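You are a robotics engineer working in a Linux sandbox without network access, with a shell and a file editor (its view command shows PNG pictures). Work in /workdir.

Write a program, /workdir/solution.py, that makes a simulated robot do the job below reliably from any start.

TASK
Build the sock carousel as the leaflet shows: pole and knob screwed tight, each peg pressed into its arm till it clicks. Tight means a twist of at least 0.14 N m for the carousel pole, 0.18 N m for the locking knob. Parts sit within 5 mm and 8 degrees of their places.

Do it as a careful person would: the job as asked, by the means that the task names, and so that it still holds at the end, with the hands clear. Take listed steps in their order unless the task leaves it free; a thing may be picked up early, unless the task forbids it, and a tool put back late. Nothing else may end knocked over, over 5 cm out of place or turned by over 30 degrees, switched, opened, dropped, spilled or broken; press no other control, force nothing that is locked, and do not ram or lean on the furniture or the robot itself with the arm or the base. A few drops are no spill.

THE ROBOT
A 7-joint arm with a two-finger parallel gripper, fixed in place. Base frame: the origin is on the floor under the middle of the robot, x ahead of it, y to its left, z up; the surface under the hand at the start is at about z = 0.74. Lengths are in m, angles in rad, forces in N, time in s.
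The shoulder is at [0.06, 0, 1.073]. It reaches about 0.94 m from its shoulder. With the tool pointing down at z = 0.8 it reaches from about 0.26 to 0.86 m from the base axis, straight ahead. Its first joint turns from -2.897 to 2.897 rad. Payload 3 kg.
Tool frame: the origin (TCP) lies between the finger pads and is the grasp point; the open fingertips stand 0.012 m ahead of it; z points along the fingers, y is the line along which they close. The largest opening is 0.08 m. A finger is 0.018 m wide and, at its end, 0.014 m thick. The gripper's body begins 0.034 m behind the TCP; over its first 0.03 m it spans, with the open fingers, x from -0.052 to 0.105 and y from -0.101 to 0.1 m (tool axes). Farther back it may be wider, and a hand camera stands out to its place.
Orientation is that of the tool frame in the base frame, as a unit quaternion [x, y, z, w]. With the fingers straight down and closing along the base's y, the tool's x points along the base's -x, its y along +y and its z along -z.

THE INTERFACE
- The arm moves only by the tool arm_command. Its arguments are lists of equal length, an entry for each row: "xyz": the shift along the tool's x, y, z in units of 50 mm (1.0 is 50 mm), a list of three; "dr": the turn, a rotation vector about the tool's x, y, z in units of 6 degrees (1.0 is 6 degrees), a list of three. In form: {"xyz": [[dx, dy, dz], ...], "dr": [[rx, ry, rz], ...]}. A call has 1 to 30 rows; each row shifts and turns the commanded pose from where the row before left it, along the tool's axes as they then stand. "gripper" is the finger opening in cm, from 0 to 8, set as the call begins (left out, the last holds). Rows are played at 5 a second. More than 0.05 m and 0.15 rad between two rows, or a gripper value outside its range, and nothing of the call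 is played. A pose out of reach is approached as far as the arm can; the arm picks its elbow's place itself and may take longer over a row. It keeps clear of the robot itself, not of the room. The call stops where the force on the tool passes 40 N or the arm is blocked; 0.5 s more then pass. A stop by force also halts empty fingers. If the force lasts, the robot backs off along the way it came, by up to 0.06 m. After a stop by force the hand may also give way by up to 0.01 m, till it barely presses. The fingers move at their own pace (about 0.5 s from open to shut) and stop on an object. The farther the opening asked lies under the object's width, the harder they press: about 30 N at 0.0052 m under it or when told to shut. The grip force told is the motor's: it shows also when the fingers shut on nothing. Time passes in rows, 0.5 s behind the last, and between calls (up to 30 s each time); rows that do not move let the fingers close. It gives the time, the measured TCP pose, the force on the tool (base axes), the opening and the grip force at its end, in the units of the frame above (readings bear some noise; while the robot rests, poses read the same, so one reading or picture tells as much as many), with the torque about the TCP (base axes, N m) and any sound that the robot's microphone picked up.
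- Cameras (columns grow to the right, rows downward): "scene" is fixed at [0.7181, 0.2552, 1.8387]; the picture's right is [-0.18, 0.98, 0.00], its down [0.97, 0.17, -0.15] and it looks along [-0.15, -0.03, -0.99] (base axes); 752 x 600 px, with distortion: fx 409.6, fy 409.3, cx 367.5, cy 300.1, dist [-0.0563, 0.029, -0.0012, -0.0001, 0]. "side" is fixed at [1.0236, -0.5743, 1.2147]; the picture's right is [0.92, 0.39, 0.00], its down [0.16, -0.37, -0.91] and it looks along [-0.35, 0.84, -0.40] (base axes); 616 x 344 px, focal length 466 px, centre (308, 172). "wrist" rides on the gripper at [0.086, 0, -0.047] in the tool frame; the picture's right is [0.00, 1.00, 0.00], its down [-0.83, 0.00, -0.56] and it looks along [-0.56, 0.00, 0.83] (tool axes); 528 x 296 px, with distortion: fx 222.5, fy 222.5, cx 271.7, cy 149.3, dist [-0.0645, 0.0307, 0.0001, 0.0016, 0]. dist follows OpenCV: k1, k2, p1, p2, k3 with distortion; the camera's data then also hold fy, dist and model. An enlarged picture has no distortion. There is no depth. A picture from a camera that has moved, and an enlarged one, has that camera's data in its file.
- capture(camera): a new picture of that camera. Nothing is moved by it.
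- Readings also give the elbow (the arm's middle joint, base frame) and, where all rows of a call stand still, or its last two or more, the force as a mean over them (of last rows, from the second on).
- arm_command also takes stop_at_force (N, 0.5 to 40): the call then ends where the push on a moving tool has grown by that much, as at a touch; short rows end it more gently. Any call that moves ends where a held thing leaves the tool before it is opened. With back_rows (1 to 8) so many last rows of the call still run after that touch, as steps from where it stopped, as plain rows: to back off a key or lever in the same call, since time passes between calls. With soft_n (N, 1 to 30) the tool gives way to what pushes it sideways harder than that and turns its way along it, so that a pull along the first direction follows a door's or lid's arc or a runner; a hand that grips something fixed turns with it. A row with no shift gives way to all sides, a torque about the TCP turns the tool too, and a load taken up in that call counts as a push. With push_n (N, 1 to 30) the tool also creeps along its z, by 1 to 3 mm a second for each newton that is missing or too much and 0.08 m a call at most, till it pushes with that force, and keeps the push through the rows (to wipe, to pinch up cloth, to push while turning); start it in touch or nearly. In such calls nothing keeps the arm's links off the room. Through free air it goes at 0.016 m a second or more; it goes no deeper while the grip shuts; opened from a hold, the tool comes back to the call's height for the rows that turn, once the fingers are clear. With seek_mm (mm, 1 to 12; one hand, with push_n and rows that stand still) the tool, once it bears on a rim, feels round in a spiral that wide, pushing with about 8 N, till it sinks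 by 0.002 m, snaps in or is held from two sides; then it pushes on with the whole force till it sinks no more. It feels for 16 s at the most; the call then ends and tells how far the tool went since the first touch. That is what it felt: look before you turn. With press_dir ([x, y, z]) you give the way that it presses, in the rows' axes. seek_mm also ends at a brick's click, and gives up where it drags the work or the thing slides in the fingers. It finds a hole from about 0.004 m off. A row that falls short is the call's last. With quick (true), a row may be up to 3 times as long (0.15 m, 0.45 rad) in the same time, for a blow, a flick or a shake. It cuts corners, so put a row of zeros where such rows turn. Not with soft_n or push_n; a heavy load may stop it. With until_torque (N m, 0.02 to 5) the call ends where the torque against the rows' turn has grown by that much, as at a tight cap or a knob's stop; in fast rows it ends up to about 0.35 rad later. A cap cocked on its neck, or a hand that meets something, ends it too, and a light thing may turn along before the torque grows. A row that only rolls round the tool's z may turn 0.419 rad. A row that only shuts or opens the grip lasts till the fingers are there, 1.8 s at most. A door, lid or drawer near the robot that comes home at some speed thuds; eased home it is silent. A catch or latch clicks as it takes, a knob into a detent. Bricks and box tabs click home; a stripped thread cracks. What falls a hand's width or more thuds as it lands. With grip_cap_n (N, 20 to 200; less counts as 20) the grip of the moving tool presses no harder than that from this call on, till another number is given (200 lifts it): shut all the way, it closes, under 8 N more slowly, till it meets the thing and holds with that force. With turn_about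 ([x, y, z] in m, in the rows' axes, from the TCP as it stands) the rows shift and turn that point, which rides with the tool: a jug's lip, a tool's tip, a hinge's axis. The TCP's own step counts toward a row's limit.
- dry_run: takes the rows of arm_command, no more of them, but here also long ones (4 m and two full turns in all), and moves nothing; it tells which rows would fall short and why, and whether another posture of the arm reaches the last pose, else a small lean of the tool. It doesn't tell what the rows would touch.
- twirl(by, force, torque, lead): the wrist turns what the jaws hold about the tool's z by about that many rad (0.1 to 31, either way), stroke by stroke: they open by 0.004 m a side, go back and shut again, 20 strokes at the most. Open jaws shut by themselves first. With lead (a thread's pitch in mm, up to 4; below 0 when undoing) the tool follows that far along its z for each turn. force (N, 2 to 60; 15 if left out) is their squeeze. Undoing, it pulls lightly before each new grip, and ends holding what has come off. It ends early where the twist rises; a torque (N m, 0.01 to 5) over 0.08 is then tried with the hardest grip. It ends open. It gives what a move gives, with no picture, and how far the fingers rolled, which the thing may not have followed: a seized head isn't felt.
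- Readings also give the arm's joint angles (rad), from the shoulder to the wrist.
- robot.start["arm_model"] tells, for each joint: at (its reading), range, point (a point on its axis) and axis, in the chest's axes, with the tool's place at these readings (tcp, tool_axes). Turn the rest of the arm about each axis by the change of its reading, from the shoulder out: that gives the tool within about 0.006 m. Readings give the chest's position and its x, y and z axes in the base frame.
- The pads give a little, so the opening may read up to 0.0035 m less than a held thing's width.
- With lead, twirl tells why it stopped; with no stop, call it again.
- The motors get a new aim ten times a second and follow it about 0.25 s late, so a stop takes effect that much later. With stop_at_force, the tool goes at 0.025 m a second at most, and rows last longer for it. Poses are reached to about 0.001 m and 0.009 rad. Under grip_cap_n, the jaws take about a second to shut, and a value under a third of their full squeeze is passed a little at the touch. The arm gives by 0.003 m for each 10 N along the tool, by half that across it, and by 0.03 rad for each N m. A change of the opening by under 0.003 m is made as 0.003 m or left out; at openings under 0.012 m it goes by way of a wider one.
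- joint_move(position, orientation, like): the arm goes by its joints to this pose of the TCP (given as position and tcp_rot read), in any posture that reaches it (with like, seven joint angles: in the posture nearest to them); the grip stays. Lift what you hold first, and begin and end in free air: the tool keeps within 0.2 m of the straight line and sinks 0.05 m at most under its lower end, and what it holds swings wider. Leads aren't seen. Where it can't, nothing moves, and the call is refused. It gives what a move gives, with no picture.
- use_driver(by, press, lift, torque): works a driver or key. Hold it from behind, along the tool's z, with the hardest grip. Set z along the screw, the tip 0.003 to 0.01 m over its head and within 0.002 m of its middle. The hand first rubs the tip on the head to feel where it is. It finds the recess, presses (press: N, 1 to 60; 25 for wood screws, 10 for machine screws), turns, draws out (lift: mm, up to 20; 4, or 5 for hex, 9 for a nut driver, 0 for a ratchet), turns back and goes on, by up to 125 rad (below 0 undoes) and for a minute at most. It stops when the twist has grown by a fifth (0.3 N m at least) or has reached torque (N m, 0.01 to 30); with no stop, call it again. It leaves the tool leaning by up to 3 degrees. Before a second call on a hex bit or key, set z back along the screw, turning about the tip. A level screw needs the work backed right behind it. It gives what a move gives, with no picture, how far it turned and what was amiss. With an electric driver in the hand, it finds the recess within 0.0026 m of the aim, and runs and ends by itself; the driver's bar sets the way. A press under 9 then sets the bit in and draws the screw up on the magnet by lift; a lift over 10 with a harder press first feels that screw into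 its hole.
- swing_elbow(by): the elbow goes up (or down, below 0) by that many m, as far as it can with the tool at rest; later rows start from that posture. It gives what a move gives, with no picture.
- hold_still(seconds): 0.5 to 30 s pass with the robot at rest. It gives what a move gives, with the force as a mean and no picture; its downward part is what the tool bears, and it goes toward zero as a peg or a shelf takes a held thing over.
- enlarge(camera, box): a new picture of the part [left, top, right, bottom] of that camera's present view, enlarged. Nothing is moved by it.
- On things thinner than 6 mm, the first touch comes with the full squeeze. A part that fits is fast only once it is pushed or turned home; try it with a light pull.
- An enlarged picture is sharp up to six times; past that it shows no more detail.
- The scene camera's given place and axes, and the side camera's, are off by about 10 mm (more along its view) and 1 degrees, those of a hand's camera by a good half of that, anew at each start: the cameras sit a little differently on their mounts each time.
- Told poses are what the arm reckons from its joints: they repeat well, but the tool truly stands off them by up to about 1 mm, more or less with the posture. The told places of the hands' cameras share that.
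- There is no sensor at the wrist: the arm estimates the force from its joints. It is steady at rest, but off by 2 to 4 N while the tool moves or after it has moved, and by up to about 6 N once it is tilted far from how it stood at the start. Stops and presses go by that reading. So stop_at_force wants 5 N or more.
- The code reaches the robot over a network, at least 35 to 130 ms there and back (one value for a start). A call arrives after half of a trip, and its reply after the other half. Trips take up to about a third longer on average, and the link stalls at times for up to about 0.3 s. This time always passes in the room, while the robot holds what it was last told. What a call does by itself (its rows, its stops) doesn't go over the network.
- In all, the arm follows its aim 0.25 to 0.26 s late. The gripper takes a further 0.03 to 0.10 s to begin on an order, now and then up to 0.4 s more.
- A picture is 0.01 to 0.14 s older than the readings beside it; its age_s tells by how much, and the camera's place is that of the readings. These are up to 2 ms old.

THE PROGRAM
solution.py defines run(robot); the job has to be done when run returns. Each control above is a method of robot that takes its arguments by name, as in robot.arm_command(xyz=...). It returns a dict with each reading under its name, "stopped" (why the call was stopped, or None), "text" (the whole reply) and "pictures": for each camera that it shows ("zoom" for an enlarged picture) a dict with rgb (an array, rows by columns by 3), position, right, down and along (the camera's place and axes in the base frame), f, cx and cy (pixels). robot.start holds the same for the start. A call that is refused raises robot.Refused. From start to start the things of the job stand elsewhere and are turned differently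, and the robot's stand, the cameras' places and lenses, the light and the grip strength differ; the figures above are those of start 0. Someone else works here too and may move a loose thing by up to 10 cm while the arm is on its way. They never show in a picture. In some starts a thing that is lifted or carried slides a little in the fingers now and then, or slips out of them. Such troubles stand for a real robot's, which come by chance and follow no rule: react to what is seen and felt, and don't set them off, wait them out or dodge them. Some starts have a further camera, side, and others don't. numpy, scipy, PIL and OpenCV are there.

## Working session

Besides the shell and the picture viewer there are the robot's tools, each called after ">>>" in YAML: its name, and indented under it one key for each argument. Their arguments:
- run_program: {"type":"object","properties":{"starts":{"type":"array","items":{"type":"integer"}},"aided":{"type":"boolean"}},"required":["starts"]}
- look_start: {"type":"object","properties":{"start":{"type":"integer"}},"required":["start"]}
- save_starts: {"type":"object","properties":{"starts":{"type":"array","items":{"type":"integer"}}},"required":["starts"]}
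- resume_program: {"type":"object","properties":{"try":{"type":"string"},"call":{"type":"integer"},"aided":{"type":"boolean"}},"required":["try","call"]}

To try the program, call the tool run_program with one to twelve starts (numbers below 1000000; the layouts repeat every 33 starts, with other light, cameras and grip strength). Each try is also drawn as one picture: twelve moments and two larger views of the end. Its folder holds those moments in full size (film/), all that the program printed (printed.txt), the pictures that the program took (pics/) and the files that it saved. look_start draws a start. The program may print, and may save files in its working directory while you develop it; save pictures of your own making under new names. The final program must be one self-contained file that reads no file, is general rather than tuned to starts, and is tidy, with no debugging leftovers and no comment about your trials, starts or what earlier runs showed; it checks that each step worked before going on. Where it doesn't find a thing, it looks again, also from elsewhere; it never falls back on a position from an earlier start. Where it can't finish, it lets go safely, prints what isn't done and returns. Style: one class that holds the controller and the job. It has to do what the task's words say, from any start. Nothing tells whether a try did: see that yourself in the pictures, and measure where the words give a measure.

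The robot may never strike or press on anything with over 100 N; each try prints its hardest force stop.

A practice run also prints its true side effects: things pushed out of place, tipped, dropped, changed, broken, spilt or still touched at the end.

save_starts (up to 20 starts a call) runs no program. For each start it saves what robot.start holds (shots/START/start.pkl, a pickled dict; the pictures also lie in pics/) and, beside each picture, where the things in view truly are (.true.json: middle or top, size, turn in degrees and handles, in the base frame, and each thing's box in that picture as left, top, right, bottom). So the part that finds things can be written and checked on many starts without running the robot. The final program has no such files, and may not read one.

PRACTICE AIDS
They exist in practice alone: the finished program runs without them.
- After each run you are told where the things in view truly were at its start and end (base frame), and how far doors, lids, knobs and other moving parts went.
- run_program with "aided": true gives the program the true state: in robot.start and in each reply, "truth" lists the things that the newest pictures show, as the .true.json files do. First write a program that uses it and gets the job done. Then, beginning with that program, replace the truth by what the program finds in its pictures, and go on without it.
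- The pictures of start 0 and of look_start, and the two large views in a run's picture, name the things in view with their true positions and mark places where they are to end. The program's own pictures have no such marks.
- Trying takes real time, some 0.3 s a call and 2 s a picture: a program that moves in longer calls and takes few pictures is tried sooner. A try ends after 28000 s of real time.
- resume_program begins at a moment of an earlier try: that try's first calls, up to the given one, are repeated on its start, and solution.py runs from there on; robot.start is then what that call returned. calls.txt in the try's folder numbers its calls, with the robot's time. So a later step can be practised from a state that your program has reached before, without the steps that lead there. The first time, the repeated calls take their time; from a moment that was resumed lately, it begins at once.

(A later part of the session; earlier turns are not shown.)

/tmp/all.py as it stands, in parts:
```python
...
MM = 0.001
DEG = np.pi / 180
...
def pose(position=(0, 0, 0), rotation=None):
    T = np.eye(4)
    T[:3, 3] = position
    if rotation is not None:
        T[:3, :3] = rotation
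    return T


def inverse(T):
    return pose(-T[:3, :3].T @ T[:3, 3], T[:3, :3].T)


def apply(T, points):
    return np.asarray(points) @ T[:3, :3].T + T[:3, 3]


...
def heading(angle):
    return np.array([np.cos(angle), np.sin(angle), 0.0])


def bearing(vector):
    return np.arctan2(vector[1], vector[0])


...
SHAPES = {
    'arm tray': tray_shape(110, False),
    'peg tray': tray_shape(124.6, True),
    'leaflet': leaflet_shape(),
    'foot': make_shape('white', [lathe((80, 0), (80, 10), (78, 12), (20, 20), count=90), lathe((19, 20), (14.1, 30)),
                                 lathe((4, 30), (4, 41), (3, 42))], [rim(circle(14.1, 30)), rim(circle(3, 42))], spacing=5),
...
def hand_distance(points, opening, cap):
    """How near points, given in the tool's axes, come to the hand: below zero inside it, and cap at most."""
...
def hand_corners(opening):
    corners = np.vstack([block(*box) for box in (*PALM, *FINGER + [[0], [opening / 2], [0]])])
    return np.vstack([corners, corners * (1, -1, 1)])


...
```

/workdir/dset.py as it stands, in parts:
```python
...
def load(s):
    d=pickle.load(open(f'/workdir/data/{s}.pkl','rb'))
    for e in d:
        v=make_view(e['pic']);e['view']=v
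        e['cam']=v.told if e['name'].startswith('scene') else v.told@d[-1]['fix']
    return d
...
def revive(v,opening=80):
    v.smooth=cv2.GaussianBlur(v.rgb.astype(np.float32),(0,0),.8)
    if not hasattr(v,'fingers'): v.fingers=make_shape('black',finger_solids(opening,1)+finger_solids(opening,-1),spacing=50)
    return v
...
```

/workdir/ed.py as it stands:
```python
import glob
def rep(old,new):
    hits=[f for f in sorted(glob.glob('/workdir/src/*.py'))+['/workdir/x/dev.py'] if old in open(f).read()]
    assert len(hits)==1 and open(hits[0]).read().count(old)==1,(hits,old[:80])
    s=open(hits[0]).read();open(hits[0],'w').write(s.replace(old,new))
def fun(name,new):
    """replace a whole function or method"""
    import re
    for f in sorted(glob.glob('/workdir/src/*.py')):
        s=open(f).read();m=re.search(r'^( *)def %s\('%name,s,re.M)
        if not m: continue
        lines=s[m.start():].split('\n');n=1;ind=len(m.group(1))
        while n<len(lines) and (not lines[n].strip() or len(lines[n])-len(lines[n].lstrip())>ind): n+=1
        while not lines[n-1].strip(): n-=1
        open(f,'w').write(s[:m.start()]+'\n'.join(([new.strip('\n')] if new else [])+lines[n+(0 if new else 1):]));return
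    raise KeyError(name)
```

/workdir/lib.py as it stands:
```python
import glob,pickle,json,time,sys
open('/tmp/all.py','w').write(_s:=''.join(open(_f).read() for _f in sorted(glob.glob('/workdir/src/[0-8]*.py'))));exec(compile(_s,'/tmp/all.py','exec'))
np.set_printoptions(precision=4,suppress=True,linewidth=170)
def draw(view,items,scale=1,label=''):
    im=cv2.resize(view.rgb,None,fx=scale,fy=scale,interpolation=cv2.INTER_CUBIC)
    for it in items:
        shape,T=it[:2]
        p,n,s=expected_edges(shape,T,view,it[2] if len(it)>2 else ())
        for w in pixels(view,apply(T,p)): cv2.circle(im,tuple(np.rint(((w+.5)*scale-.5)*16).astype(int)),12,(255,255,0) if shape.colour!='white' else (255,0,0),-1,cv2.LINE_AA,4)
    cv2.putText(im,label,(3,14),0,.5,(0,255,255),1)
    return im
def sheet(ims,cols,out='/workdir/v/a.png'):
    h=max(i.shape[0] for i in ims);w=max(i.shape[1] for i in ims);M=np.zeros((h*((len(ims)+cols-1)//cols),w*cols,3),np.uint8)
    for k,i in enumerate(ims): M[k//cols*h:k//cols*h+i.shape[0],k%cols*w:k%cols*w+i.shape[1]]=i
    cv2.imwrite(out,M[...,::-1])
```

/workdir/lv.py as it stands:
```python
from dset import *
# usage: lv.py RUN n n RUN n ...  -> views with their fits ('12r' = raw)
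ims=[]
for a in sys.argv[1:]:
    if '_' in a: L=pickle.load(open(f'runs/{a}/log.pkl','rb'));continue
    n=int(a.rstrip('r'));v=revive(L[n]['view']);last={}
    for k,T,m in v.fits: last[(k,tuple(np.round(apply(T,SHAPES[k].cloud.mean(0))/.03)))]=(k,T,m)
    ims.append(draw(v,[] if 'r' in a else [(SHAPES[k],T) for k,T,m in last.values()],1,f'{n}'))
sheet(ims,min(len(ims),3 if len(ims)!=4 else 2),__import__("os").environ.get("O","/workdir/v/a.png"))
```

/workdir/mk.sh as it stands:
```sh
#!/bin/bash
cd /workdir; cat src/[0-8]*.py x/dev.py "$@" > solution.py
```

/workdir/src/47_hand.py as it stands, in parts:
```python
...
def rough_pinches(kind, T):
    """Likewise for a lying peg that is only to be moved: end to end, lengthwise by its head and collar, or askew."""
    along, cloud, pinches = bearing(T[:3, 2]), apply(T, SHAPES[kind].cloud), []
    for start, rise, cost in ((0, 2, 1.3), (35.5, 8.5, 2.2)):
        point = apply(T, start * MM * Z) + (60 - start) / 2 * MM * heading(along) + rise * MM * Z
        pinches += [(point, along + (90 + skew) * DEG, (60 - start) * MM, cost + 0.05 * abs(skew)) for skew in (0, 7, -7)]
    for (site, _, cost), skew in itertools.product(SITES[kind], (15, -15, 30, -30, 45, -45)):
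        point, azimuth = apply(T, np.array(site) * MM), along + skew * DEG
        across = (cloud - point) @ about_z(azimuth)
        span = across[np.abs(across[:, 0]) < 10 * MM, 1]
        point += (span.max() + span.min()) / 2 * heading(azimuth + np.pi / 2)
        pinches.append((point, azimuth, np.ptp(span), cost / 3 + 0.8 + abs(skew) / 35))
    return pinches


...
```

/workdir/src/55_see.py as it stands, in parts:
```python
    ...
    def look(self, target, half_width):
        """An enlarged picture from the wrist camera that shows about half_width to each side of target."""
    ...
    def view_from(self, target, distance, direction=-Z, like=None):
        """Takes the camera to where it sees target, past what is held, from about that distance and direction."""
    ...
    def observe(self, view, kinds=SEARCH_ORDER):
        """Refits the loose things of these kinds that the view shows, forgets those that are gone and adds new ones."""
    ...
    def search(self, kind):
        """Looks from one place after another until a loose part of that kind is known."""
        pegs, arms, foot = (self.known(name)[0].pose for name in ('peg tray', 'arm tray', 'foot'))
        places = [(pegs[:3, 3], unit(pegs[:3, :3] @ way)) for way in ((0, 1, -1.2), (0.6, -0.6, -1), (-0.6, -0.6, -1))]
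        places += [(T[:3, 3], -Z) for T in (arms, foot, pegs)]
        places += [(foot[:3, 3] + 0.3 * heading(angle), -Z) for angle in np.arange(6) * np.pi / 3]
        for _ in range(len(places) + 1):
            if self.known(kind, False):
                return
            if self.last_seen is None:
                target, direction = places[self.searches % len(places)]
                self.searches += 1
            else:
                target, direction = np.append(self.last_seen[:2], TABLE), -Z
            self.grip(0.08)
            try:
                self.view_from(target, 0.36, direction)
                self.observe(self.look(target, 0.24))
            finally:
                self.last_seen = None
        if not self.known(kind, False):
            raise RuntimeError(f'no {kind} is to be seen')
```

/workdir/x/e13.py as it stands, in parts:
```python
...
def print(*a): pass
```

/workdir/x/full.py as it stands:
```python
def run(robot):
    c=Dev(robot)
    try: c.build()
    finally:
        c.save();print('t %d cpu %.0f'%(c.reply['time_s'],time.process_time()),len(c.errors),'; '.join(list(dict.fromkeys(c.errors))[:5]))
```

```bash
cd /workdir && cat mc.py; cat > /tmp/e.py <<'E'
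from ed import *
rep('''    """Likewise for a lying peg that is only to be moved: end to end, lengthwise by its head and collar, or askew."""
    along, cloud, pinches = bearing(T[:3, 2]), apply(T, SHAPES[kind].cloud), []
    for start, rise, cost in ((0, 2, 1.3), (35.5, 8.5, 2.2)):
        point = apply(T, start * MM * Z) + (60 - start) / 2 * MM * heading(along) + rise * MM * Z
        pinches += [(point, along + (90 + skew) * DEG, (60 - start) * MM, cost + 0.05 * abs(skew)) for skew in (0, 7, -7)]
''','''    """Likewise for a lying peg that is only to be moved: end to end, or askew."""
    along, cloud = bearing(T[:3, 2]), apply(T, SHAPES[kind].cloud)
    point = T[:3, 3] + 30 * MM * heading(along) + 2 * MM * Z
    pinches = [(point, along + (90 + skew) * DEG, 60 * MM, 1.3 + 0.05 * abs(skew)) for skew in (0, 7, -7)]
''')
rep('''            try:
                self.view_from(target, 0.36, direction)
                self.observe(self.look(target, 0.24))
            finally:
                self.last_seen = None
''','''            self.last_seen = None
            self.view_from(target * (*2 * [min(1, 0.9 / np.linalg.norm(target[:2]))], 1), 0.36, direction)
            self.observe(self.look(target, 0.24))
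            self.last_seen = None
''')
E
PYTHONPATH=$PYTHONPATH:. python3 /tmp/e.py; grep -B3 "no place to look" runs/028_start8/debug.txt | cut -c1-140 | head -12
```

```text
from t4 import *
def built(s):
    c,_=setup(s);c.things=[t for t in c.things if t.kind in FIXTURES]
    for kind in ['pole','hub']+['arm']*5+['knob']+['peg']*4:
        k=c.open_sockets(kind)[0];T=c.seat(k)
        if kind=='pole': T[2,3]-=.005
        if kind=='peg': T[2,3]-=.0145
        t=Record(kind=kind,pose=T,attached=True,misses=[],view=None);c.things.append(t);c.sockets=[q for q in c.sockets if q is not k];c.add_to_carousel(t)
    return c
def randpeg(r):
    cl=SHAPES['peg'].cloud;com=np.array([0,0,.042])
    while 1:
        p=np.array([r.uniform(-.025,.17),r.uniform(-.145,.1),0]);yaw=r.uniform(0,2*np.pi);best=None
        for pitch in np.arange(60,120,2)*DEG:
            T=pose(p,about_z(yaw)@turn(pitch*Y))@pose(-.03*Z);q=apply(T,cl);ax,ay=abs(q[:,0]),abs(q[:,1])
            g=np.where((ax<.1246)&(ay<.15),np.where((ax>.1216)|(ay>.147),.012,.004),0)
            T[2,3]+=(g-q[:,2]).max();h=apply(T,com)[2]
            if best is None or h<best[0]: best=h,T
        q=apply(best[1],cl)
        if ((abs(q[:,0]-.115)<.003)&(abs(q[:,1]+.1048)<.013)).any() or (np.hypot(q[:,0]-.07,q[:,1]-.105)<.005).any(): continue
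        return best[1]
def cheapest(c,t,rough):
    g=c.grasps(t,c.others(t),rough);best=np.inf
    for k in g.order:
        if g.costs[k]>=best-.7: break
        if np.isfinite(c.grasp_strain(g,k)) and g.costs[k]+g.strains[k]<best-.7:
            w=c.way_out(g,k)
            if w: best=min(best,g.costs[k]+g.strains[k]+w.cost)
    return best
if __name__=='__main__':
  tot={}
  for s in map(int,sys.argv[2:]):
    c=built(s);tray=c.known('peg tray')[0];home=tray.pose;r=np.random.default_rng(s);base=list(c.things);o=[]
    for i in range(int(sys.argv[1])):
        L=randpeg(r);res='none'
        for name,dx,rough in (('sq',0,0),('rough',0,1),('slid',.085,0),('slidrough',.085,1)):
            tray.pose=home@pose(-dx*X);t=Record(kind='peg',pose=tray.pose@L,attached=False,misses=[],view=None);c.things=base+[t]
            if apply(L,.045*Z)[0]>.122: t.pose=home@L
            if cheapest(c,t,rough)<8: res=name;break
        tot[res]=tot.get(res,0)+1
        if res not in('sq','rough'):
            a=apply(L,[(0,0,0),(0,0,.052)])*1e3;o.append('%s t(%d,%d)h(%d,%d)r%d'%(res,*a[0,:2],*a[1,:2],np.linalg.norm(apply(home@L,.03*Z)[:2])*1e3))
    print(s,' | '.join(o),flush=True)
  print(tot)
> pick arm
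   .283 612.0 [ 695.4  161.4 1041.2] F [0.3, 0.0, 0.7] Mz 0.01 o 0.0798 q [-0.5, 0.3, 0.8, 1.9, -0.6, 0.8, -2.1]
> view_from 0.36
! view_from RuntimeError('there is no place to look from')
```

```bash
cd /workdir && cat > /tmp/e.py <<'E'
from ed import *
rep('''            self.last_seen = None
            self.view_from(target * (*2 * [min(1, 0.9 / np.linalg.norm(target[:2]))], 1), 0.36, direction)
            self.observe(self.look(target, 0.24))
            self.last_seen = None
''','''            try:
                self.view_from(target, 0.36, direction)
                self.observe(self.look(target, 0.24))
            finally:
                self.last_seen = None
''')
E
PYTHONPATH=$PYTHONPATH:. python3 /tmp/e.py; ./mk.sh x/full.py; python3 -m pyflakes solution.py 2>/dev/null | head; python3 -c "import ast;ast.parse(open('solution.py').read())"; OMP_NUM_THREADS=1 python3 t.py 5 7 17
```

```text
Traceback (most recent call last):
  File "/workdir/t.py", line 23, in <module>
    p=c.plan(kind);t=p.thing
                     ^^^^^^^
AttributeError: 'NoneType' object has no attribute 'thing'
```

>>> run_program:
  starts: [41,46,38,48,50,40,33,37]

```text
start 41: the program ran to its end; ended at 914 s after 413 calls; force stops 0; side effects: none; picture: runs/029_start41/film.png
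truly, at the start (base frame, m): weighted carousel foot middle [0.51, 0.287, 0.761], turned 120.0 degrees; slotted hub middle [0.723, 0.342, 0.76], turned -131.0 degrees; carousel arm middle [0.164, 0.362, 0.755], turned -52.0 degrees; carousel arm middle [0.208, 0.397, 0.755], turned -52.0 degrees; carousel arm middle [0.251, 0.432, 0.755], turned -52.0 degrees; carousel arm middle [0.295, 0.467, 0.755], turned -52.0 degrees; carousel arm middle [0.339, 0.501, 0.755], turned -52.0 degrees; carousel pole middle [0.886, 0.16, 0.83], turned -33.0 degrees; locking knob middle [0.752, 0.097, 0.76], turned -108.0 degrees; swivel peg middle [0.632, 0.079, 0.777], turned -33.0 degrees; swivel peg middle [0.675, 0.052, 0.777], turned -33.0 degrees; swivel peg middle [0.856, 0.059, 0.752], turned -115.0 degrees; swivel peg middle [0.839, 0.014, 0.753], turned 54.0 degrees; swivel peg middle [0.82, 0.136, 0.752], turned 121.0 degrees; green peg tray middle [0.773, 0.114, 0.767], turned -33.0 degrees
truly, at the end (base frame, m): weighted carousel foot middle [0.51, 0.287, 0.761], turned 119.0 degrees; slotted hub middle [0.51, 0.287, 0.91], turned 142.0 degrees; carousel arm middle [0.533, 0.208, 0.904], turned -73.0 degrees; carousel arm middle [0.442, 0.241, 0.904], turned -146.0 degrees; carousel arm middle [0.444, 0.336, 0.904], turned 143.0 degrees; carousel arm middle [0.539, 0.364, 0.904], turned 70.0 degrees; carousel arm middle [0.592, 0.284, 0.904], turned -1.0 degrees; carousel pole middle [0.51, 0.287, 0.856], turned -155.0 degrees; locking knob middle [0.51, 0.287, 0.933], turned 13.0 degrees; swivel peg middle [0.557, 0.415, 0.885], turned -137.0 degrees; swivel peg middle [0.646, 0.283, 0.885], turned -143.0 degrees; swivel peg middle [0.4, 0.369, 0.885], turned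 97.0 degrees; swivel peg middle [0.396, 0.211, 0.885], turned -55.0 degrees; swivel peg middle [0.549, 0.156, 0.885], turned -16.0 degrees
The carousel is built.
t 914 cpu 91 0

start 46: the program ran to its end; ended at 1215 s after 502 calls; force stops 0; side effects: none; picture: runs/029_start46/film.png
truly, at the start (base frame, m): weighted carousel foot middle [0.338, 0.63, 0.761], turned -44.0 degrees; slotted hub middle [0.599, 0.587, 0.764], turned -23.0 degrees; carousel arm middle [0.068, 0.563, 0.755], turned -7.0 degrees; carousel arm middle [0.074, 0.619, 0.755], turned -7.0 degrees; carousel arm middle [0.081, 0.674, 0.755], turned -7.0 degrees; carousel arm middle [0.088, 0.73, 0.755], turned -7.0 degrees; carousel arm middle [0.094, 0.785, 0.755], turned -7.0 degrees; carousel pole middle [0.71, 0.46, 0.759], turned -81.0 degrees; locking knob middle [0.637, 0.487, 0.76], turned -2.0 degrees; swivel peg middle [0.524, 0.4, 0.777], turned -2.0 degrees; swivel peg middle [0.574, 0.398, 0.777], turned -2.0 degrees; swivel peg middle [0.685, 0.364, 0.756], turned 73.0 degrees; swivel peg middle [0.667, 0.43, 0.752], turned -180.0 degrees; swivel peg middle [0.725, 0.547, 0.752], turned -106.0 degrees; green arm tray middle [0.081, 0.674, 0.746], turned -7.0 degrees
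truly, at the end (base frame, m): weighted carousel foot middle [0.339, 0.629, 0.761], turned -45.0 degrees; slotted hub middle [0.339, 0.629, 0.91], turned 103.0 degrees; carousel arm middle [0.321, 0.71, 0.904], turned 102.0 degrees; carousel arm middle [0.402, 0.576, 0.904], turned -40.0 degrees; carousel arm middle [0.409, 0.674, 0.904], turned 33.0 degrees; carousel arm middle [0.257, 0.635, 0.904], turned 176.0 degrees; carousel arm middle [0.307, 0.554, 0.904], turned -113.0 degrees; carousel pole middle [0.339, 0.629, 0.856], turned 30.0 degrees; locking knob middle [0.339, 0.629, 0.933], turned 122.0 degrees; swivel peg middle [0.203, 0.639, 0.885], turned 179.0 degrees; swivel peg middle [0.444, 0.542, 0.885], turned 45.0 degrees; swivel peg middle [0.31, 0.763, 0.885], turned 176.0 degrees; swivel peg middle [0.286, 0.504, 0.885], turned -152.0 degrees; swivel peg middle [0.454, 0.703, 0.885], turned -42.0 degrees
The carousel is built.
t 1215 cpu 235 3 insert@511: the arm does not go in; insert@559: the arm does not go in; travel@1111: the peg is not in the fingers

start 38: the program ran to its end; ended at 1185 s after 492 calls; force stops 1, the hardest at 40 N; side effects: none; picture: runs/029_start38/film.png
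truly, at the start (base frame, m): weighted carousel foot middle [0.581, 0.304, 0.761], turned 55.0 degrees; slotted hub middle [0.809, 0.149, 0.764], turned 135.0 degrees; carousel arm middle [0.287, 0.369, 0.755], turned -22.0 degrees; carousel arm middle [0.309, 0.421, 0.755], turned -22.0 degrees; carousel arm middle [0.33, 0.473, 0.755], turned -22.0 degrees; carousel arm middle [0.351, 0.525, 0.755], turned -22.0 degrees; carousel arm middle [0.372, 0.577, 0.755], turned -22.0 degrees; carousel pole middle [0.961, 0.075, 0.83], turned -132.0 degrees; locking knob middle [0.893, 0.032, 0.76], turned -71.0 degrees; swivel peg middle [0.689, 0.048, 0.777], turned -38.0 degrees; swivel peg middle [0.729, 0.017, 0.777], turned -38.0 degrees; swivel peg middle [0.84, -0.023, 0.752], turned 147.0 degrees; swivel peg middle [0.794, 0.035, 0.752], turned 61.0 degrees; swivel peg middle [0.839, -0.075, 0.752], turned 95.0 degrees; green arm tray middle [0.33, 0.473, 0.746], turned -22.0 degrees
truly, at the end (base frame, m): weighted carousel foot middle [0.579, 0.302, 0.761], turned 50.0 degrees; slotted hub middle [0.579, 0.302, 0.91], turned 71.0 degrees; carousel arm middle [0.512, 0.254, 0.904], turned -144.0 degrees; carousel arm middle [0.661, 0.301, 0.904], turned 0.0 degrees; carousel arm middle [0.511, 0.349, 0.904], turned 146.0 degrees; carousel arm middle [0.604, 0.223, 0.904], turned -72.0 degrees; carousel arm middle [0.606, 0.379, 0.904], turned 71.0 degrees; carousel pole middle [0.579, 0.302, 0.856], turned 45.0 degrees; locking knob middle [0.579, 0.302, 0.933], turned -57.0 degrees; swivel peg middle [0.623, 0.431, 0.885], turned -12.0 degrees; swivel peg middle [0.716, 0.3, 0.885], turned 132.0 degrees; swivel peg middle [0.466, 0.38, 0.885], turned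 39.0 degrees; swivel peg middle [0.621, 0.172, 0.885], turned -46.0 degrees; swivel peg middle [0.468, 0.223, 0.885], turned -133.0 degrees; green peg tray middle [0.831, 0.071, 0.767], turned -37.0 degrees
The carousel is built.
t 1184 cpu 199 2 pick@965: the fingers met something; pick@1037: the peg had to be pushed free

start 48: the program ran to its end; ended at 1088 s after 457 calls; force stops 0; side effects: none; picture: runs/029_start48/film.png
truly, at the start (base frame, m): weighted carousel foot middle [0.604, 0.447, 0.761], turned -180.0 degrees; slotted hub middle [0.831, 0.306, 0.764], turned 141.0 degrees; carousel arm middle [0.294, 0.485, 0.755], turned -33.0 degrees; carousel arm middle [0.324, 0.532, 0.755], turned -33.0 degrees; carousel arm middle [0.355, 0.579, 0.755], turned -33.0 degrees; carousel arm middle [0.385, 0.626, 0.755], turned -33.0 degrees; carousel arm middle [0.416, 0.673, 0.755], turned -33.0 degrees; carousel pole middle [0.88, 0.236, 0.759], turned 6.0 degrees; locking knob middle [0.829, 0.144, 0.76], turned -167.0 degrees; swivel peg middle [0.675, 0.197, 0.777], turned -36.0 degrees; swivel peg middle [0.715, 0.167, 0.777], turned -36.0 degrees; swivel peg middle [0.851, 0.046, 0.757], turned -36.0 degrees; swivel peg middle [0.9, 0.18, 0.752], turned 59.0 degrees; swivel peg middle [0.801, 0.071, 0.757], turned 54.0 degrees
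truly, at the end (base frame, m): weighted carousel foot middle [0.604, 0.448, 0.761], turned 178.0 degrees; slotted hub middle [0.603, 0.448, 0.91], turned 12.0 degrees; carousel arm middle [0.684, 0.465, 0.904], turned 12.0 degrees; carousel arm middle [0.645, 0.377, 0.904], turned -60.0 degrees; carousel arm middle [0.528, 0.481, 0.904], turned 156.0 degrees; carousel arm middle [0.611, 0.53, 0.904], turned 85.0 degrees; carousel arm middle [0.549, 0.387, 0.904], turned -131.0 degrees; carousel pole middle [0.604, 0.448, 0.856], turned -46.0 degrees; locking knob middle [0.604, 0.448, 0.933], turned -15.0 degrees; swivel peg middle [0.616, 0.584, 0.885], turned -133.0 degrees; swivel peg middle [0.737, 0.477, 0.885], turned -156.0 degrees; swivel peg middle [0.479, 0.503, 0.885], turned 128.0 degrees; swivel peg middle [0.672, 0.33, 0.885], turned -63.0 degrees; swivel peg middle [0.513, 0.346, 0.885], turned 135.0 degrees
The carousel is built.
t 1087 cpu 175 0

start 50: the program ran to its end; ended at 1907 s after 896 calls; force stops 0; side effects: none; picture: runs/029_start50/film.png
truly, at the start (base frame, m): weighted carousel foot middle [0.472, 0.352, 0.761], turned -48.0 degrees; slotted hub middle [0.744, 0.26, 0.764], turned -30.0 degrees; carousel arm middle [0.206, 0.389, 0.755], turned -27.0 degrees; carousel arm middle [0.231, 0.439, 0.755], turned -27.0 degrees; carousel arm middle [0.256, 0.489, 0.755], turned -27.0 degrees; carousel arm middle [0.281, 0.539, 0.755], turned -27.0 degrees; carousel arm middle [0.306, 0.589, 0.755], turned -27.0 degrees; carousel pole middle [0.836, 0.194, 0.759], turned 110.0 degrees; locking knob middle [0.805, 0.132, 0.76], turned -12.0 degrees; swivel peg middle [0.605, 0.121, 0.777], turned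 -30.0 degrees; swivel peg middle [0.648, 0.096, 0.777], turned -30.0 degrees; swivel peg middle [0.721, 0.153, 0.752], turned 71.0 degrees; swivel peg middle [0.843, 0.063, 0.749], turned -19.0 degrees; swivel peg middle [0.778, 0.021, 0.777], turned -30.0 degrees; green peg tray middle [0.744, 0.162, 0.767], turned -30.0 degrees
truly, at the end (base frame, m): weighted carousel foot middle [0.407, 0.306, 0.761], turned -50.0 degrees; slotted hub middle [0.407, 0.307, 0.91], turned -135.0 degrees; carousel arm middle [0.206, 0.389, 0.755], turned -27.0 degrees; carousel arm middle [0.231, 0.439, 0.755], turned -27.0 degrees; carousel arm middle [0.256, 0.489, 0.755], turned -27.0 degrees; carousel arm middle [0.281, 0.539, 0.755], turned -27.0 degrees; carousel arm middle [0.306, 0.589, 0.755], turned -27.0 degrees; carousel pole middle [0.407, 0.306, 0.856], turned 29.0 degrees; locking knob middle [0.805, 0.132, 0.76], turned -12.0 degrees; swivel peg middle [0.605, 0.121, 0.777], turned -30.0 degrees; swivel peg middle [0.648, 0.096, 0.777], turned -30.0 degrees; swivel peg middle [0.721, 0.153, 0.752], turned 71.0 degrees; swivel peg middle [0.843, 0.063, 0.749], turned -19.0 degrees; swivel peg middle [0.778, 0.021, 0.777], turned -30.0 degrees
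The carousel is not finished, for no hub is to be seen. Still to be fitted: hub, arm, arm, arm, arm, arm, knob, peg, peg, peg, peg, peg.
t 1907 cpu 402 24 calibrate@25: the views of the foot do not agree; travel@268: the hub is not in the fingers; pick@342: the fingers met something; pick@411: the fingers met something; pick@483: the fingers met something

start 40: the program ran to its end; ended at 1057 s after 438 calls; force stops 1, the hardest at 40 N; side effects: none; picture: runs/029_start40/film.png
truly, at the start (base frame, m): weighted carousel foot middle [0.484, 0.411, 0.761], turned 4.0 degrees; slotted hub middle [0.716, 0.291, 0.764], turned 85.0 degrees; carousel arm middle [0.179, 0.394, 0.755], turned -33.0 degrees; carousel arm middle [0.21, 0.441, 0.755], turned -33.0 degrees; carousel arm middle [0.241, 0.488, 0.755], turned -33.0 degrees; carousel arm middle [0.271, 0.535, 0.755], turned -33.0 degrees; carousel arm middle [0.302, 0.581, 0.755], turned -33.0 degrees; carousel pole middle [0.843, 0.233, 0.83], turned -36.0 degrees; locking knob middle [0.755, 0.175, 0.76], turned 33.0 degrees; swivel peg middle [0.585, 0.167, 0.777], turned -36.0 degrees; swivel peg middle [0.625, 0.137, 0.777], turned -36.0 degrees; swivel peg middle [0.802, 0.121, 0.752], turned -144.0 degrees; swivel peg middle [0.84, 0.171, 0.752], turned -141.0 degrees; swivel peg middle [0.72, 0.038, 0.752], turned -35.0 degrees; green peg tray middle [0.727, 0.193, 0.767], turned -36.0 degrees
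truly, at the end (base frame, m): weighted carousel foot middle [0.484, 0.41, 0.761], turned 2.0 degrees; slotted hub middle [0.484, 0.41, 0.91], turned -131.0 degrees; carousel arm middle [0.564, 0.428, 0.904], turned 13.0 degrees; carousel arm middle [0.408, 0.442, 0.904], turned 157.0 degrees; carousel arm middle [0.492, 0.491, 0.904], turned 84.0 degrees; carousel arm middle [0.526, 0.339, 0.904], turned -59.0 degrees; carousel arm middle [0.43, 0.348, 0.904], turned -131.0 degrees; carousel pole middle [0.484, 0.41, 0.856], turned 174.0 degrees; locking knob middle [0.484, 0.41, 0.933], turned -120.0 degrees; swivel peg middle [0.498, 0.546, 0.885], turned 117.0 degrees; swivel peg middle [0.617, 0.44, 0.885], turned 172.0 degrees; swivel peg middle [0.358, 0.463, 0.885], turned 121.0 degrees; swivel peg middle [0.554, 0.292, 0.885], turned -29.0 degrees; swivel peg middle [0.394, 0.307, 0.885], turned -173.0 degrees
The carousel is built.
t 1056 cpu 149 2 pick@874: the peg had to be pushed free; travel@999: the peg is not in the fingers

start 33: the program ran to its end; ended at 1201 s after 485 calls; force stops 0; side effects: none; picture: runs/029_start33/film.png
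truly, at the start (base frame, m): weighted carousel foot middle [0.609, 0.243, 0.761], turned -83.0 degrees; slotted hub middle [0.846, 0.159, 0.764], turned 114.0 degrees; carousel arm middle [0.318, 0.336, 0.755], turned -30.0 degrees; carousel arm middle [0.346, 0.384, 0.755], turned -30.0 degrees; carousel arm middle [0.374, 0.433, 0.755], turned -30.0 degrees; carousel arm middle [0.403, 0.481, 0.755], turned -30.0 degrees; carousel arm middle [0.431, 0.529, 0.755], turned -30.0 degrees; carousel pole middle [0.923, 0.125, 0.759], turned -148.0 degrees; locking knob middle [0.859, 0.041, 0.76], turned -36.0 degrees; swivel peg middle [0.717, 0.033, 0.777], turned -36.0 degrees; swivel peg middle [0.758, 0.003, 0.777], turned -36.0 degrees; swivel peg middle [0.916, 0.002, 0.752], turned -105.0 degrees; swivel peg middle [0.865, -0.028, 0.752], turned 61.0 degrees; swivel peg middle [0.947, 0.05, 0.752], turned -22.0 degrees
truly, at the end (base frame, m): weighted carousel foot middle [0.609, 0.244, 0.761], turned -86.0 degrees; slotted hub middle [0.609, 0.244, 0.91], turned -8.0 degrees; carousel arm middle [0.536, 0.206, 0.904], turned -152.0 degrees; carousel arm middle [0.623, 0.163, 0.904], turned -80.0 degrees; carousel arm middle [0.55, 0.301, 0.904], turned 137.0 degrees; carousel arm middle [0.69, 0.233, 0.904], turned -8.0 degrees; carousel arm middle [0.645, 0.318, 0.904], turned 64.0 degrees; carousel pole middle [0.609, 0.244, 0.856], turned -30.0 degrees; locking knob middle [0.609, 0.244, 0.933], turned 62.0 degrees; swivel peg middle [0.67, 0.366, 0.885], turned -69.0 degrees; swivel peg middle [0.744, 0.225, 0.885], turned -22.0 degrees; swivel peg middle [0.633, 0.109, 0.885], turned -54.0 degrees; swivel peg middle [0.488, 0.18, 0.885], turned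 -67.0 degrees; swivel peg middle [0.51, 0.338, 0.885], turned 30.0 degrees; green peg tray middle [0.86, 0.058, 0.767], turned -36.0 degrees
The carousel is built.
t 1201 cpu 261 0

start 37: the program ran to its end; ended at 1146 s after 455 calls; force stops 0; side effects: none; picture: runs/029_start37/film.png
truly, at the start (base frame, m): weighted carousel foot middle [0.479, 0.314, 0.761], turned -95.0 degrees; slotted hub middle [0.684, 0.193, 0.764], turned 63.0 degrees; carousel arm middle [0.146, 0.358, 0.755], turned -40.0 degrees; carousel arm middle [0.182, 0.401, 0.755], turned -40.0 degrees; carousel arm middle [0.218, 0.444, 0.755], turned -40.0 degrees; carousel arm middle [0.254, 0.487, 0.755], turned -40.0 degrees; carousel arm middle [0.29, 0.529, 0.755], turned -40.0 degrees; carousel pole middle [0.745, 0.12, 0.759], turned 38.0 degrees; locking knob middle [0.655, 0.078, 0.76], turned -113.0 degrees; swivel peg middle [0.524, 0.094, 0.777], turned -33.0 degrees; swivel peg middle [0.566, 0.067, 0.777], turned -33.0 degrees; swivel peg middle [0.731, -0.016, 0.76], turned -128.0 degrees; swivel peg middle [0.687, 0.004, 0.752], turned -72.0 degrees; swivel peg middle [0.757, 0.025, 0.759], turned -138.0 degrees; green peg tray middle [0.665, 0.127, 0.767], turned -33.0 degrees; leaflet middle [0.811, 0.434, 0.873], turned -23.0 degrees
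truly, at the end (base frame, m): weighted carousel foot middle [0.48, 0.315, 0.761], turned -101.0 degrees; slotted hub middle [0.48, 0.315, 0.91], turned -140.0 degrees; carousel arm middle [0.41, 0.357, 0.904], turned 149.0 degrees; carousel arm middle [0.562, 0.32, 0.904], turned 4.0 degrees; carousel arm middle [0.416, 0.263, 0.904], turned -141.0 degrees; carousel arm middle [0.499, 0.395, 0.904], turned 77.0 degrees; carousel arm middle [0.511, 0.238, 0.904], turned -67.0 degrees; carousel pole middle [0.48, 0.315, 0.856], turned 6.0 degrees; locking knob middle [0.48, 0.315, 0.933], turned -142.0 degrees; swivel peg middle [0.511, 0.448, 0.885], turned -107.0 degrees; swivel peg middle [0.616, 0.324, 0.885], turned 124.0 degrees; swivel peg middle [0.363, 0.385, 0.885], turned 53.0 degrees; swivel peg middle [0.374, 0.228, 0.885], turned -60.0 degrees; swivel peg middle [0.532, 0.188, 0.885], turned -34.0 degrees
The carousel is built.
t 1146 cpu 229 2 pick@258: the fingers did not close on the hub; pick@341: the arm is not in the fingers
```

```bash
cd /workdir && cat > ev.sh <<'E'
#!/bin/bash
# ev.sh PATTERN NLINES files
p=$1;k=$2;shift;shift
for f in "$@"; do grep -n "$p" $f | cut -d: -f1 | head -${M:-9} | while read n; do echo "== $(echo $f | cut -d/ -f2):$n $(head -$n $f | grep '  plan' | tail -1 | sed 's/  */ /g' | cut -c1-90) $(head -$n $f | grep '^> ' | tail -1)"; head -$n $f | grep "^   \." | tail -$k | sed -e 's/  */ /g; s/, / /g; s/ q \[[^]]*\]//; s/ Mz [-0-9.]*//; s/; the commanded.*//' | cut -c1-170; done; done
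E
chmod +x ev.sh; ./ev.sh "is not in the fingers" 3 runs/029*/debug.txt; grep -l "40 N" runs/029*/debug.txt; ./ev.sh "passed\|40 N" 3 runs/029*/debug.txt
```

```text
== 029_start37:331  plan arm [287. 532. 753.] c0.4 slant 0 lean 0 w7 o21 2 in_hand [49.8 0. 20.6] > plan arm
 .142 339.1 [264.4 550.8 764.1] F [1.9 0.6 -0.3] o 0.0209
 .143 340.0 [264.1 550.9 764.1] F [1.6 0.6 0.5] o 0.0064
 .144 341.3 [264.5 550.4 785.9] F [0.5 -0.6 -1.8] o 0.0 stopped in row 3: the held thing left the tool
== 029_start40:913  plan peg [749. 69. 753.] c5.4 slant 30 lean 0 w60 o74 rough stage 3 in_hand [ -0.3 -29.8  > travel
 .402 993.9 [755.6 65.5 760.7] F [0.8 -2.6 1.2] o 0.0277
 .403 998.0 [769.3 80.9 835.4] F [-0.4 -1.4 -1.9] o 0.0274
 .404 999.2 [763.9 106.9 820.7] F [0.0 -2.6 1.5] o 0.0 stopped in row 4: the held thing left the tool
== 029_start46:994  plan peg [675. 430. 754.] c3.3 slant 15 lean 0 w60 o74 rough stage 2 in_hand [-0.5 30. 11 > travel
 .451 1106.7 [667.5 431.4 760.6] F [-0.9 -0.8 -1.3] o 0.059
 .452 1109.7 [667.2 431.9 820.6] F [-0.5 -0.3 -1.4] o 0.059
 .453 1111.9 [ 663.3 435.6 1039.8] F [-0.8 -2.1 -1.5] o 0.0 heard: thud stopped in row 6: the held thing left the tool
== 029_start50:253  plan hub [745. 260. 761.] c0.4 slant 0 lean 0 w24 o38 2 in_hand [-0.5 -0. 43.5] > travel
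 .109 263.3 [744.6 259.9 788.7] F [-0.3 -0.5 2.5] o 0.0229
 .110 266.2 [744.2 260.6 848.6] F [-0.3 -0.6 -0.8] o 0.0229
 .111 268.1 [666.7 306.9 918.5] F [-0.6 -2.2 0.8] o 0.0 stopped in row 6: the held thing left the tool
runs/029_start38/debug.txt
runs/029_start40/debug.txt
== 029_start38:924  plan shove [758. -11. 766.] [13. 23. 0.] slant 52 c-2.7 > plan_shove peg
 .406 959.2 [721.2 -74.3 802.3] F [4.5 -0.1 -0.1] o 0.0
 .407 962.2 [745.5 -32.7 766.9] F [1.9 0.7 0.3] o 0.0
 .408 963.8 [754.3 -16.8 767.3] F [2.9 -0.2 -1.1] o 0.0 stopped in row 3: the force on the tool passed its limit at 40 N (the readings are from after the stop); the c
== 029_start40:831  plan shove [719. 34. 767.] [-42. 24. 0.] slant 35 c-3.6 > plan_shove peg
 .378 870.9 [760.2 9.3 767.5] F [-1.2 0.7 5.4] o 0.0
 .379 873.4 [717.9 33.4 766.8] F [1.2 0.4 3.1] o 0.0
 .380 874.7 [742.7 20.7 766.4] F [1.0 1.6 2.1] o 0.0 stopped in row 4: the force on the tool passed its limit at 40 N (the readings are from after the stop); the c
```

```bash
cd /workdir && sed -n '253,$p' runs/029_start50/debug.txt | grep "hub\|^look\|^!" | grep -v "^>\|^@\|^<" | sed 's/  */ /g' | cut -c1-125 | head -50 | awk '/^look/{printf "%s:",$2;next}{print}'
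```

```text
! travel RuntimeError('the hub is not in the fingers')
28: found hub [699.4 299.6 759.8] tilt 0 merit 1.82
 plan hub [699. 300. 760.] c0.8 slant 0 lean 0 w24 o38 2 in_hand [ 0. 0. 43.5]
29: fit hub [29] match [0.37] n 262 [3.2 0.9 0.1] [ 0.5 0.3 -3.9 -0. ] at [702.4 300.5 744.1] tilt 0.7
30: found hub [699.1 300.6 759.8] tilt 0 merit 1.76
 plan hub [699. 301. 760.] c0.5 slant 0 lean 0 w24 o38 2 in_hand [-0.1 0.1 43.5]
31: fit hub [31] match [0.36] n 263 [ 3.5 -0.3 0. ] [ 0.4 0.4 -3.1 -0. ] at [702.4 300.3 744.1] tilt 0.7
32: found hub [699.1 300.5 759.8] tilt 0 merit 1.77
 plan hub [699. 301. 760.] c0.5 slant 0 lean 0 w24 o38 2 in_hand [-0.1 0.1 43.5]
33: fit hub [33] match [0.4] n 263 [ 3.7 -0. 0.1] [ 0.1 0.4 -3.7 -0. ] at [702.6 300.5 744.1] tilt 0.5
34: found hub [699.2 300.6 759.8] tilt 0 merit 1.77
 plan hub [699. 301. 760.] c0.5 slant 0 lean 0 w24 o38 2 in_hand [-0.1 0.1 43.5]
35: fit hub [35] match [0.39] n 263 [ 3.3 -0.2 0.1] [ 0.1 0.5 -3.6 -0. ] at [702.2 300.4 744.1] tilt 0.6
36: found hub [699.1 300.8 759.8] tilt 0 merit 1.78
 plan hub [699. 301. 760.] c0.5 slant 0 lean 0 w24 o38 2 in_hand [-0. 0.1 43.5]
37: fit hub [37] match [0.38] n 263 [ 3.5 -0.1 0.1] [ 0.2 0.4 -3.6 -0. ] at [702.4 300.7 744.1] tilt 0.6
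38: found hub [699.1 300.4 759.8] tilt 0 merit 1.79
 plan hub [699. 300. 760.] c0.5 slant 0 lean 0 w24 o38 2 in_hand [-0.1 0.1 43.5]
39: fit hub [39] match [0.37] n 262 [3.7 0.2 0.1] [ 0.2 0.3 -3.9 -0. ] at [702.6 300.7 744.1] tilt 0.5
! pick RuntimeError('the fingers met something')
40: found hub [703.2 298.5 759.8] tilt 0 merit 1.74
 plan hub [703. 298. 760.] c0.5 slant 0 lean 0 w24 o38 2 in_hand [-0.1 -0.1 43.5]
41: fit hub [41] match [0.39] n 266 [ 0.4 -1.6 0.2] [ 0.2 -0.4 0.7 0. ] at [703.6 296.9 744.2] tilt 0.5
42: found hub [703. 297. 759.8] tilt 0 merit 1.69
 plan hub [703. 297. 760.] c0.7 slant 0 lean 0 w24 o38 2 in_hand [-0.1 -0. 43.5]
43: fit hub [43] match [0.4] n 266 [ 0.1 -0.4 0.1] [ 0.1 -0.1 0.4 0. ] at [703. 296.5 744.1] tilt 0.2
44: found hub [702.9 297. 759.8] tilt 0 merit 1.74
 plan hub [703. 297. 760.] c0.7 slant 0 lean 0 w24 o38 2 in_hand [-0.1 -0. 43.5]
45: fit hub [45] match [0.4] n 265 [ 0.4 -0.4 0.1] [ 0.3 -0.3 0.6 0. ] at [703.2 296.5 744.1] tilt 0.4
46: found hub [702.9 297.1 759.8] tilt 0 merit 1.71
 plan hub [703. 297. 760.] c0.7 slant 0 lean 0 w24 o38 2 in_hand [-0.1 0. 43.5]
```

```bash
cd /workdir && sed -n '253,$p' runs/029_start50/debug.txt | grep "^!" | cut -c1-90 | uniq -c; awk '/> insert/{n++} n>=2' runs/029_start50/debug.txt | grep "fit\|^look\|^!" | sed 's/  */ /g' | cut -c1-125 | head -14;  N=$(awk '/> check_seated hub/{f=1} f&&/^look/{print $2; exit}' runs/029_start50/debug.txt); OMP_NUM_THREADS=1 python3 lv.py 029_start50 28r 29 41r $((N-3)) $((N-1)) $N
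```

```text
      1 ! travel RuntimeError('the hub is not in the fingers')
     10 ! pick RuntimeError('the fingers met something')
     12 ! pick RuntimeError('no hub is to be seen')
! travel RuntimeError('the hub is not in the fingers')
look 28
 fit peg tray [28] match [0.71] n 167 [-0.8 0.9 -0. ] [-0. 0. -0.1 -0. ] at [745. 161.3 740. ] tilt 0.0
 fit arm [28] match [1.] n 28 [-1.4 3. 0. ] [-0.1 -0.2 -0.2 0. ] at [156.2 478.6 743.7] tilt 0.3
 fit arm [28] match [1.] n 28 [-1.8 2.6 0. ] [-0.1 -0.2 0.1 0. ] at [181.2 528.5 743.7] tilt 0.3
 fit knob [28] match [1.] n 15 [ 1. -0. 0.] [ 0. 0. -0. -0.] at [806. 132. 744.] tilt 0.1
 fit peg [28] match [0.86] n 22 [ 1.1 0.6 -0.3] [-0.2 -0.9 -0.7 7.4] at [732.6 181.3 748.2] tilt 82.4
 fit peg [16, 28] match [0.95 0.86] n 42 [-0.3 0.4 0.2] [ 1.6 -0.6 0.6 1.8] at [731.9 181.9 749.5] tilt 84.1
 fit peg [28] match [0.91] n 11 [ 0.5 0.8 -0. ] [0. 0. 0.9 0.4] at [604.6 122.1 747. ] tilt 0.0
look 29
 fit peg tray [29] match [0.66] n 162 [-0.9 0.5 0. ] [ 0. 0. -0. -0.] at [744.1 161.8 740. ] tilt 0.0
 fit hub [29] match [0.37] n 262 [3.2 0.9 0.1] [ 0.5 0.3 -3.9 -0. ] at [702.4 300.5 744.1] tilt 0.7
look 30
 fit peg tray [30] match [0.8] n 163 [ 0.6 -0. -0. ] [-0. 0. 0.5 0. ] at [744.3 162. 740. ] tilt 0.0
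```

View /workdir/v/a.png

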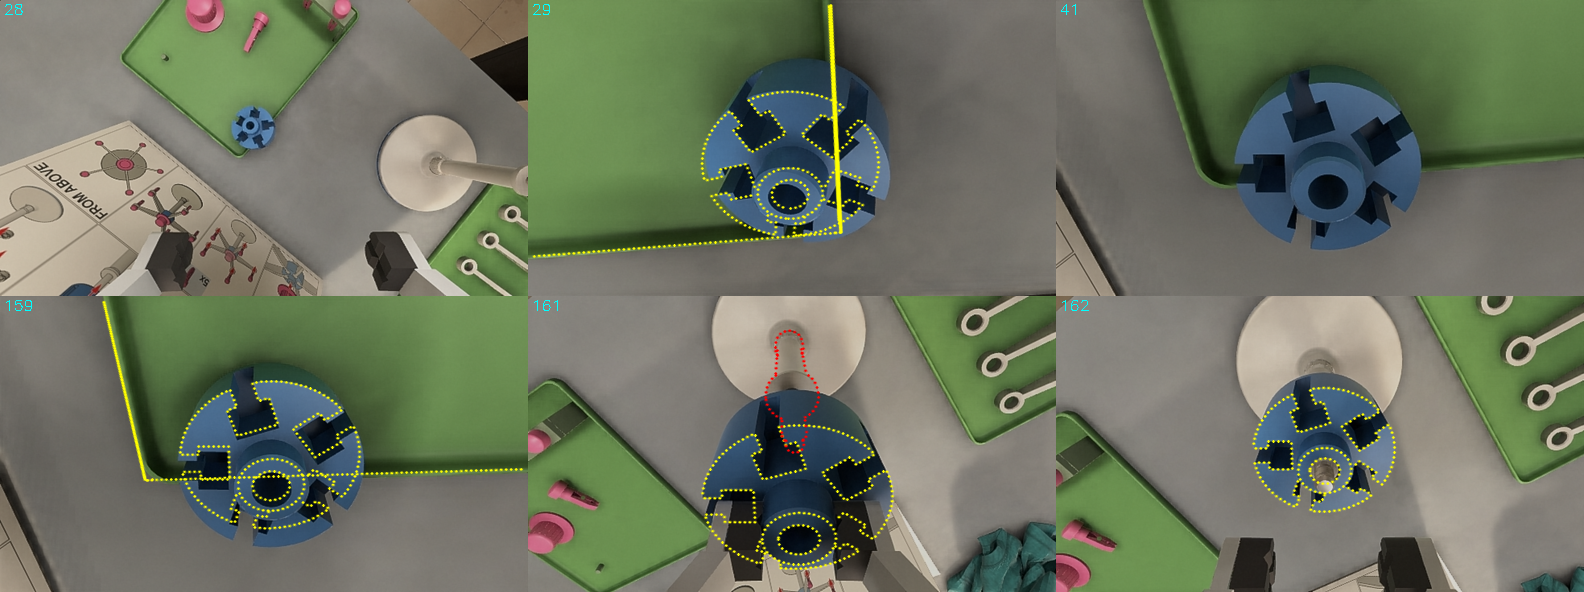

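```bash
cd /workdir && cat > a2.py <<'E'
from dset import *
import re
ims=[]
for run,line,p in (('029_start38',924,(754.3,-16.8,767.3)),('029_start40',831,(742.7,20.7,766.4))):
    txt=''.join(open(f'runs/{run}/debug.txt').readlines()[:line]);n=int(re.findall(r'^look (\d+)',txt,re.M)[-1])
    L=pickle.load(open(f'runs/{run}/log.pkl','rb'));e=L[n];tray=[T for k,T in L[n+1]['things'] if k=='peg tray'][0]
    tool=pose(np.array(p)*MM,e['tool'][:3,:3]);I=inverse(tray)@tool
    print(n,np.round(I[:3,3]*1e3),np.round(I[:3,:3].T,2).tolist())
    cl=apply(inverse(I),SHAPES['peg tray'].cloud);d=[hand_distance(q[None],0,.01) for q in cl[np.linalg.norm(cl,axis=1)<.14]];k=np.argmin(d);q=cl[np.linalg.norm(cl,axis=1)<.14][k]
    print(' gap',d[k]*1e3,'hand pt',np.round(q*1e3),'tray pt',np.round(apply(I,q)*1e3),'lowest',np.sort(apply(I,hand_corners(0))[:,2])[::4][:4]*1e3)
    ims+=[draw(revive(L[m]['view']),[],1,str(m)) for m in (n,n+1)]
sheet(ims,2)
E
OMP_NUM_THREADS=1 python3 a2.py; ./ev.sh "did not close" 4 runs/029_start37/debug.txt;  grep -n "does not go in" runs/029_start46/debug.txt
```

```text
81 [  80. -116.   27.] [[0.09, 0.61, 0.79], [0.99, -0.14, -0.0], [0.11, 0.78, -0.62]]
 gap 4.066967232065323 hand pt [  11. -104.  -29.] tray pt [ -25. -117.   54.] lowest [ 8.2334 12.9116 22.6874 24.0271]
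76 [ 113. -132.   26.] [[-0.08, 0.82, 0.57], [0.99, 0.1, -0.0], [-0.06, 0.57, -0.82]]
 gap 0.5912021201151911 hand pt [-7. 12. 13.] tray pt [ 125. -129.   12.] lowest [11.4943 21.5778 25.2714 26.2471]
== 029_start37:206  plan hub [683. 194. 761.] c0.4 slant 0 lean 0 w24 o38 2 in_hand [-0.3 -0.1 43.5] > plan hub
 .91 255.2 [683. 194. 788.6] F [1.1 0.4 -1.3] o 0.0376
 .92 256.2 [682.9 194. 788.5] F [-0.4 0.3 -0.1] o 0.0
 .93 257.1 [682.9 194. 788.5] F [-0.4 0.4 -0.4] o 0.0381
 .94 258.1 [682.6 193.3 847.6] F [2.0 0.5 -0.3] o 0.0381
474:! insert RuntimeError('the arm does not go in')
526:! insert RuntimeError('the arm does not go in')
```

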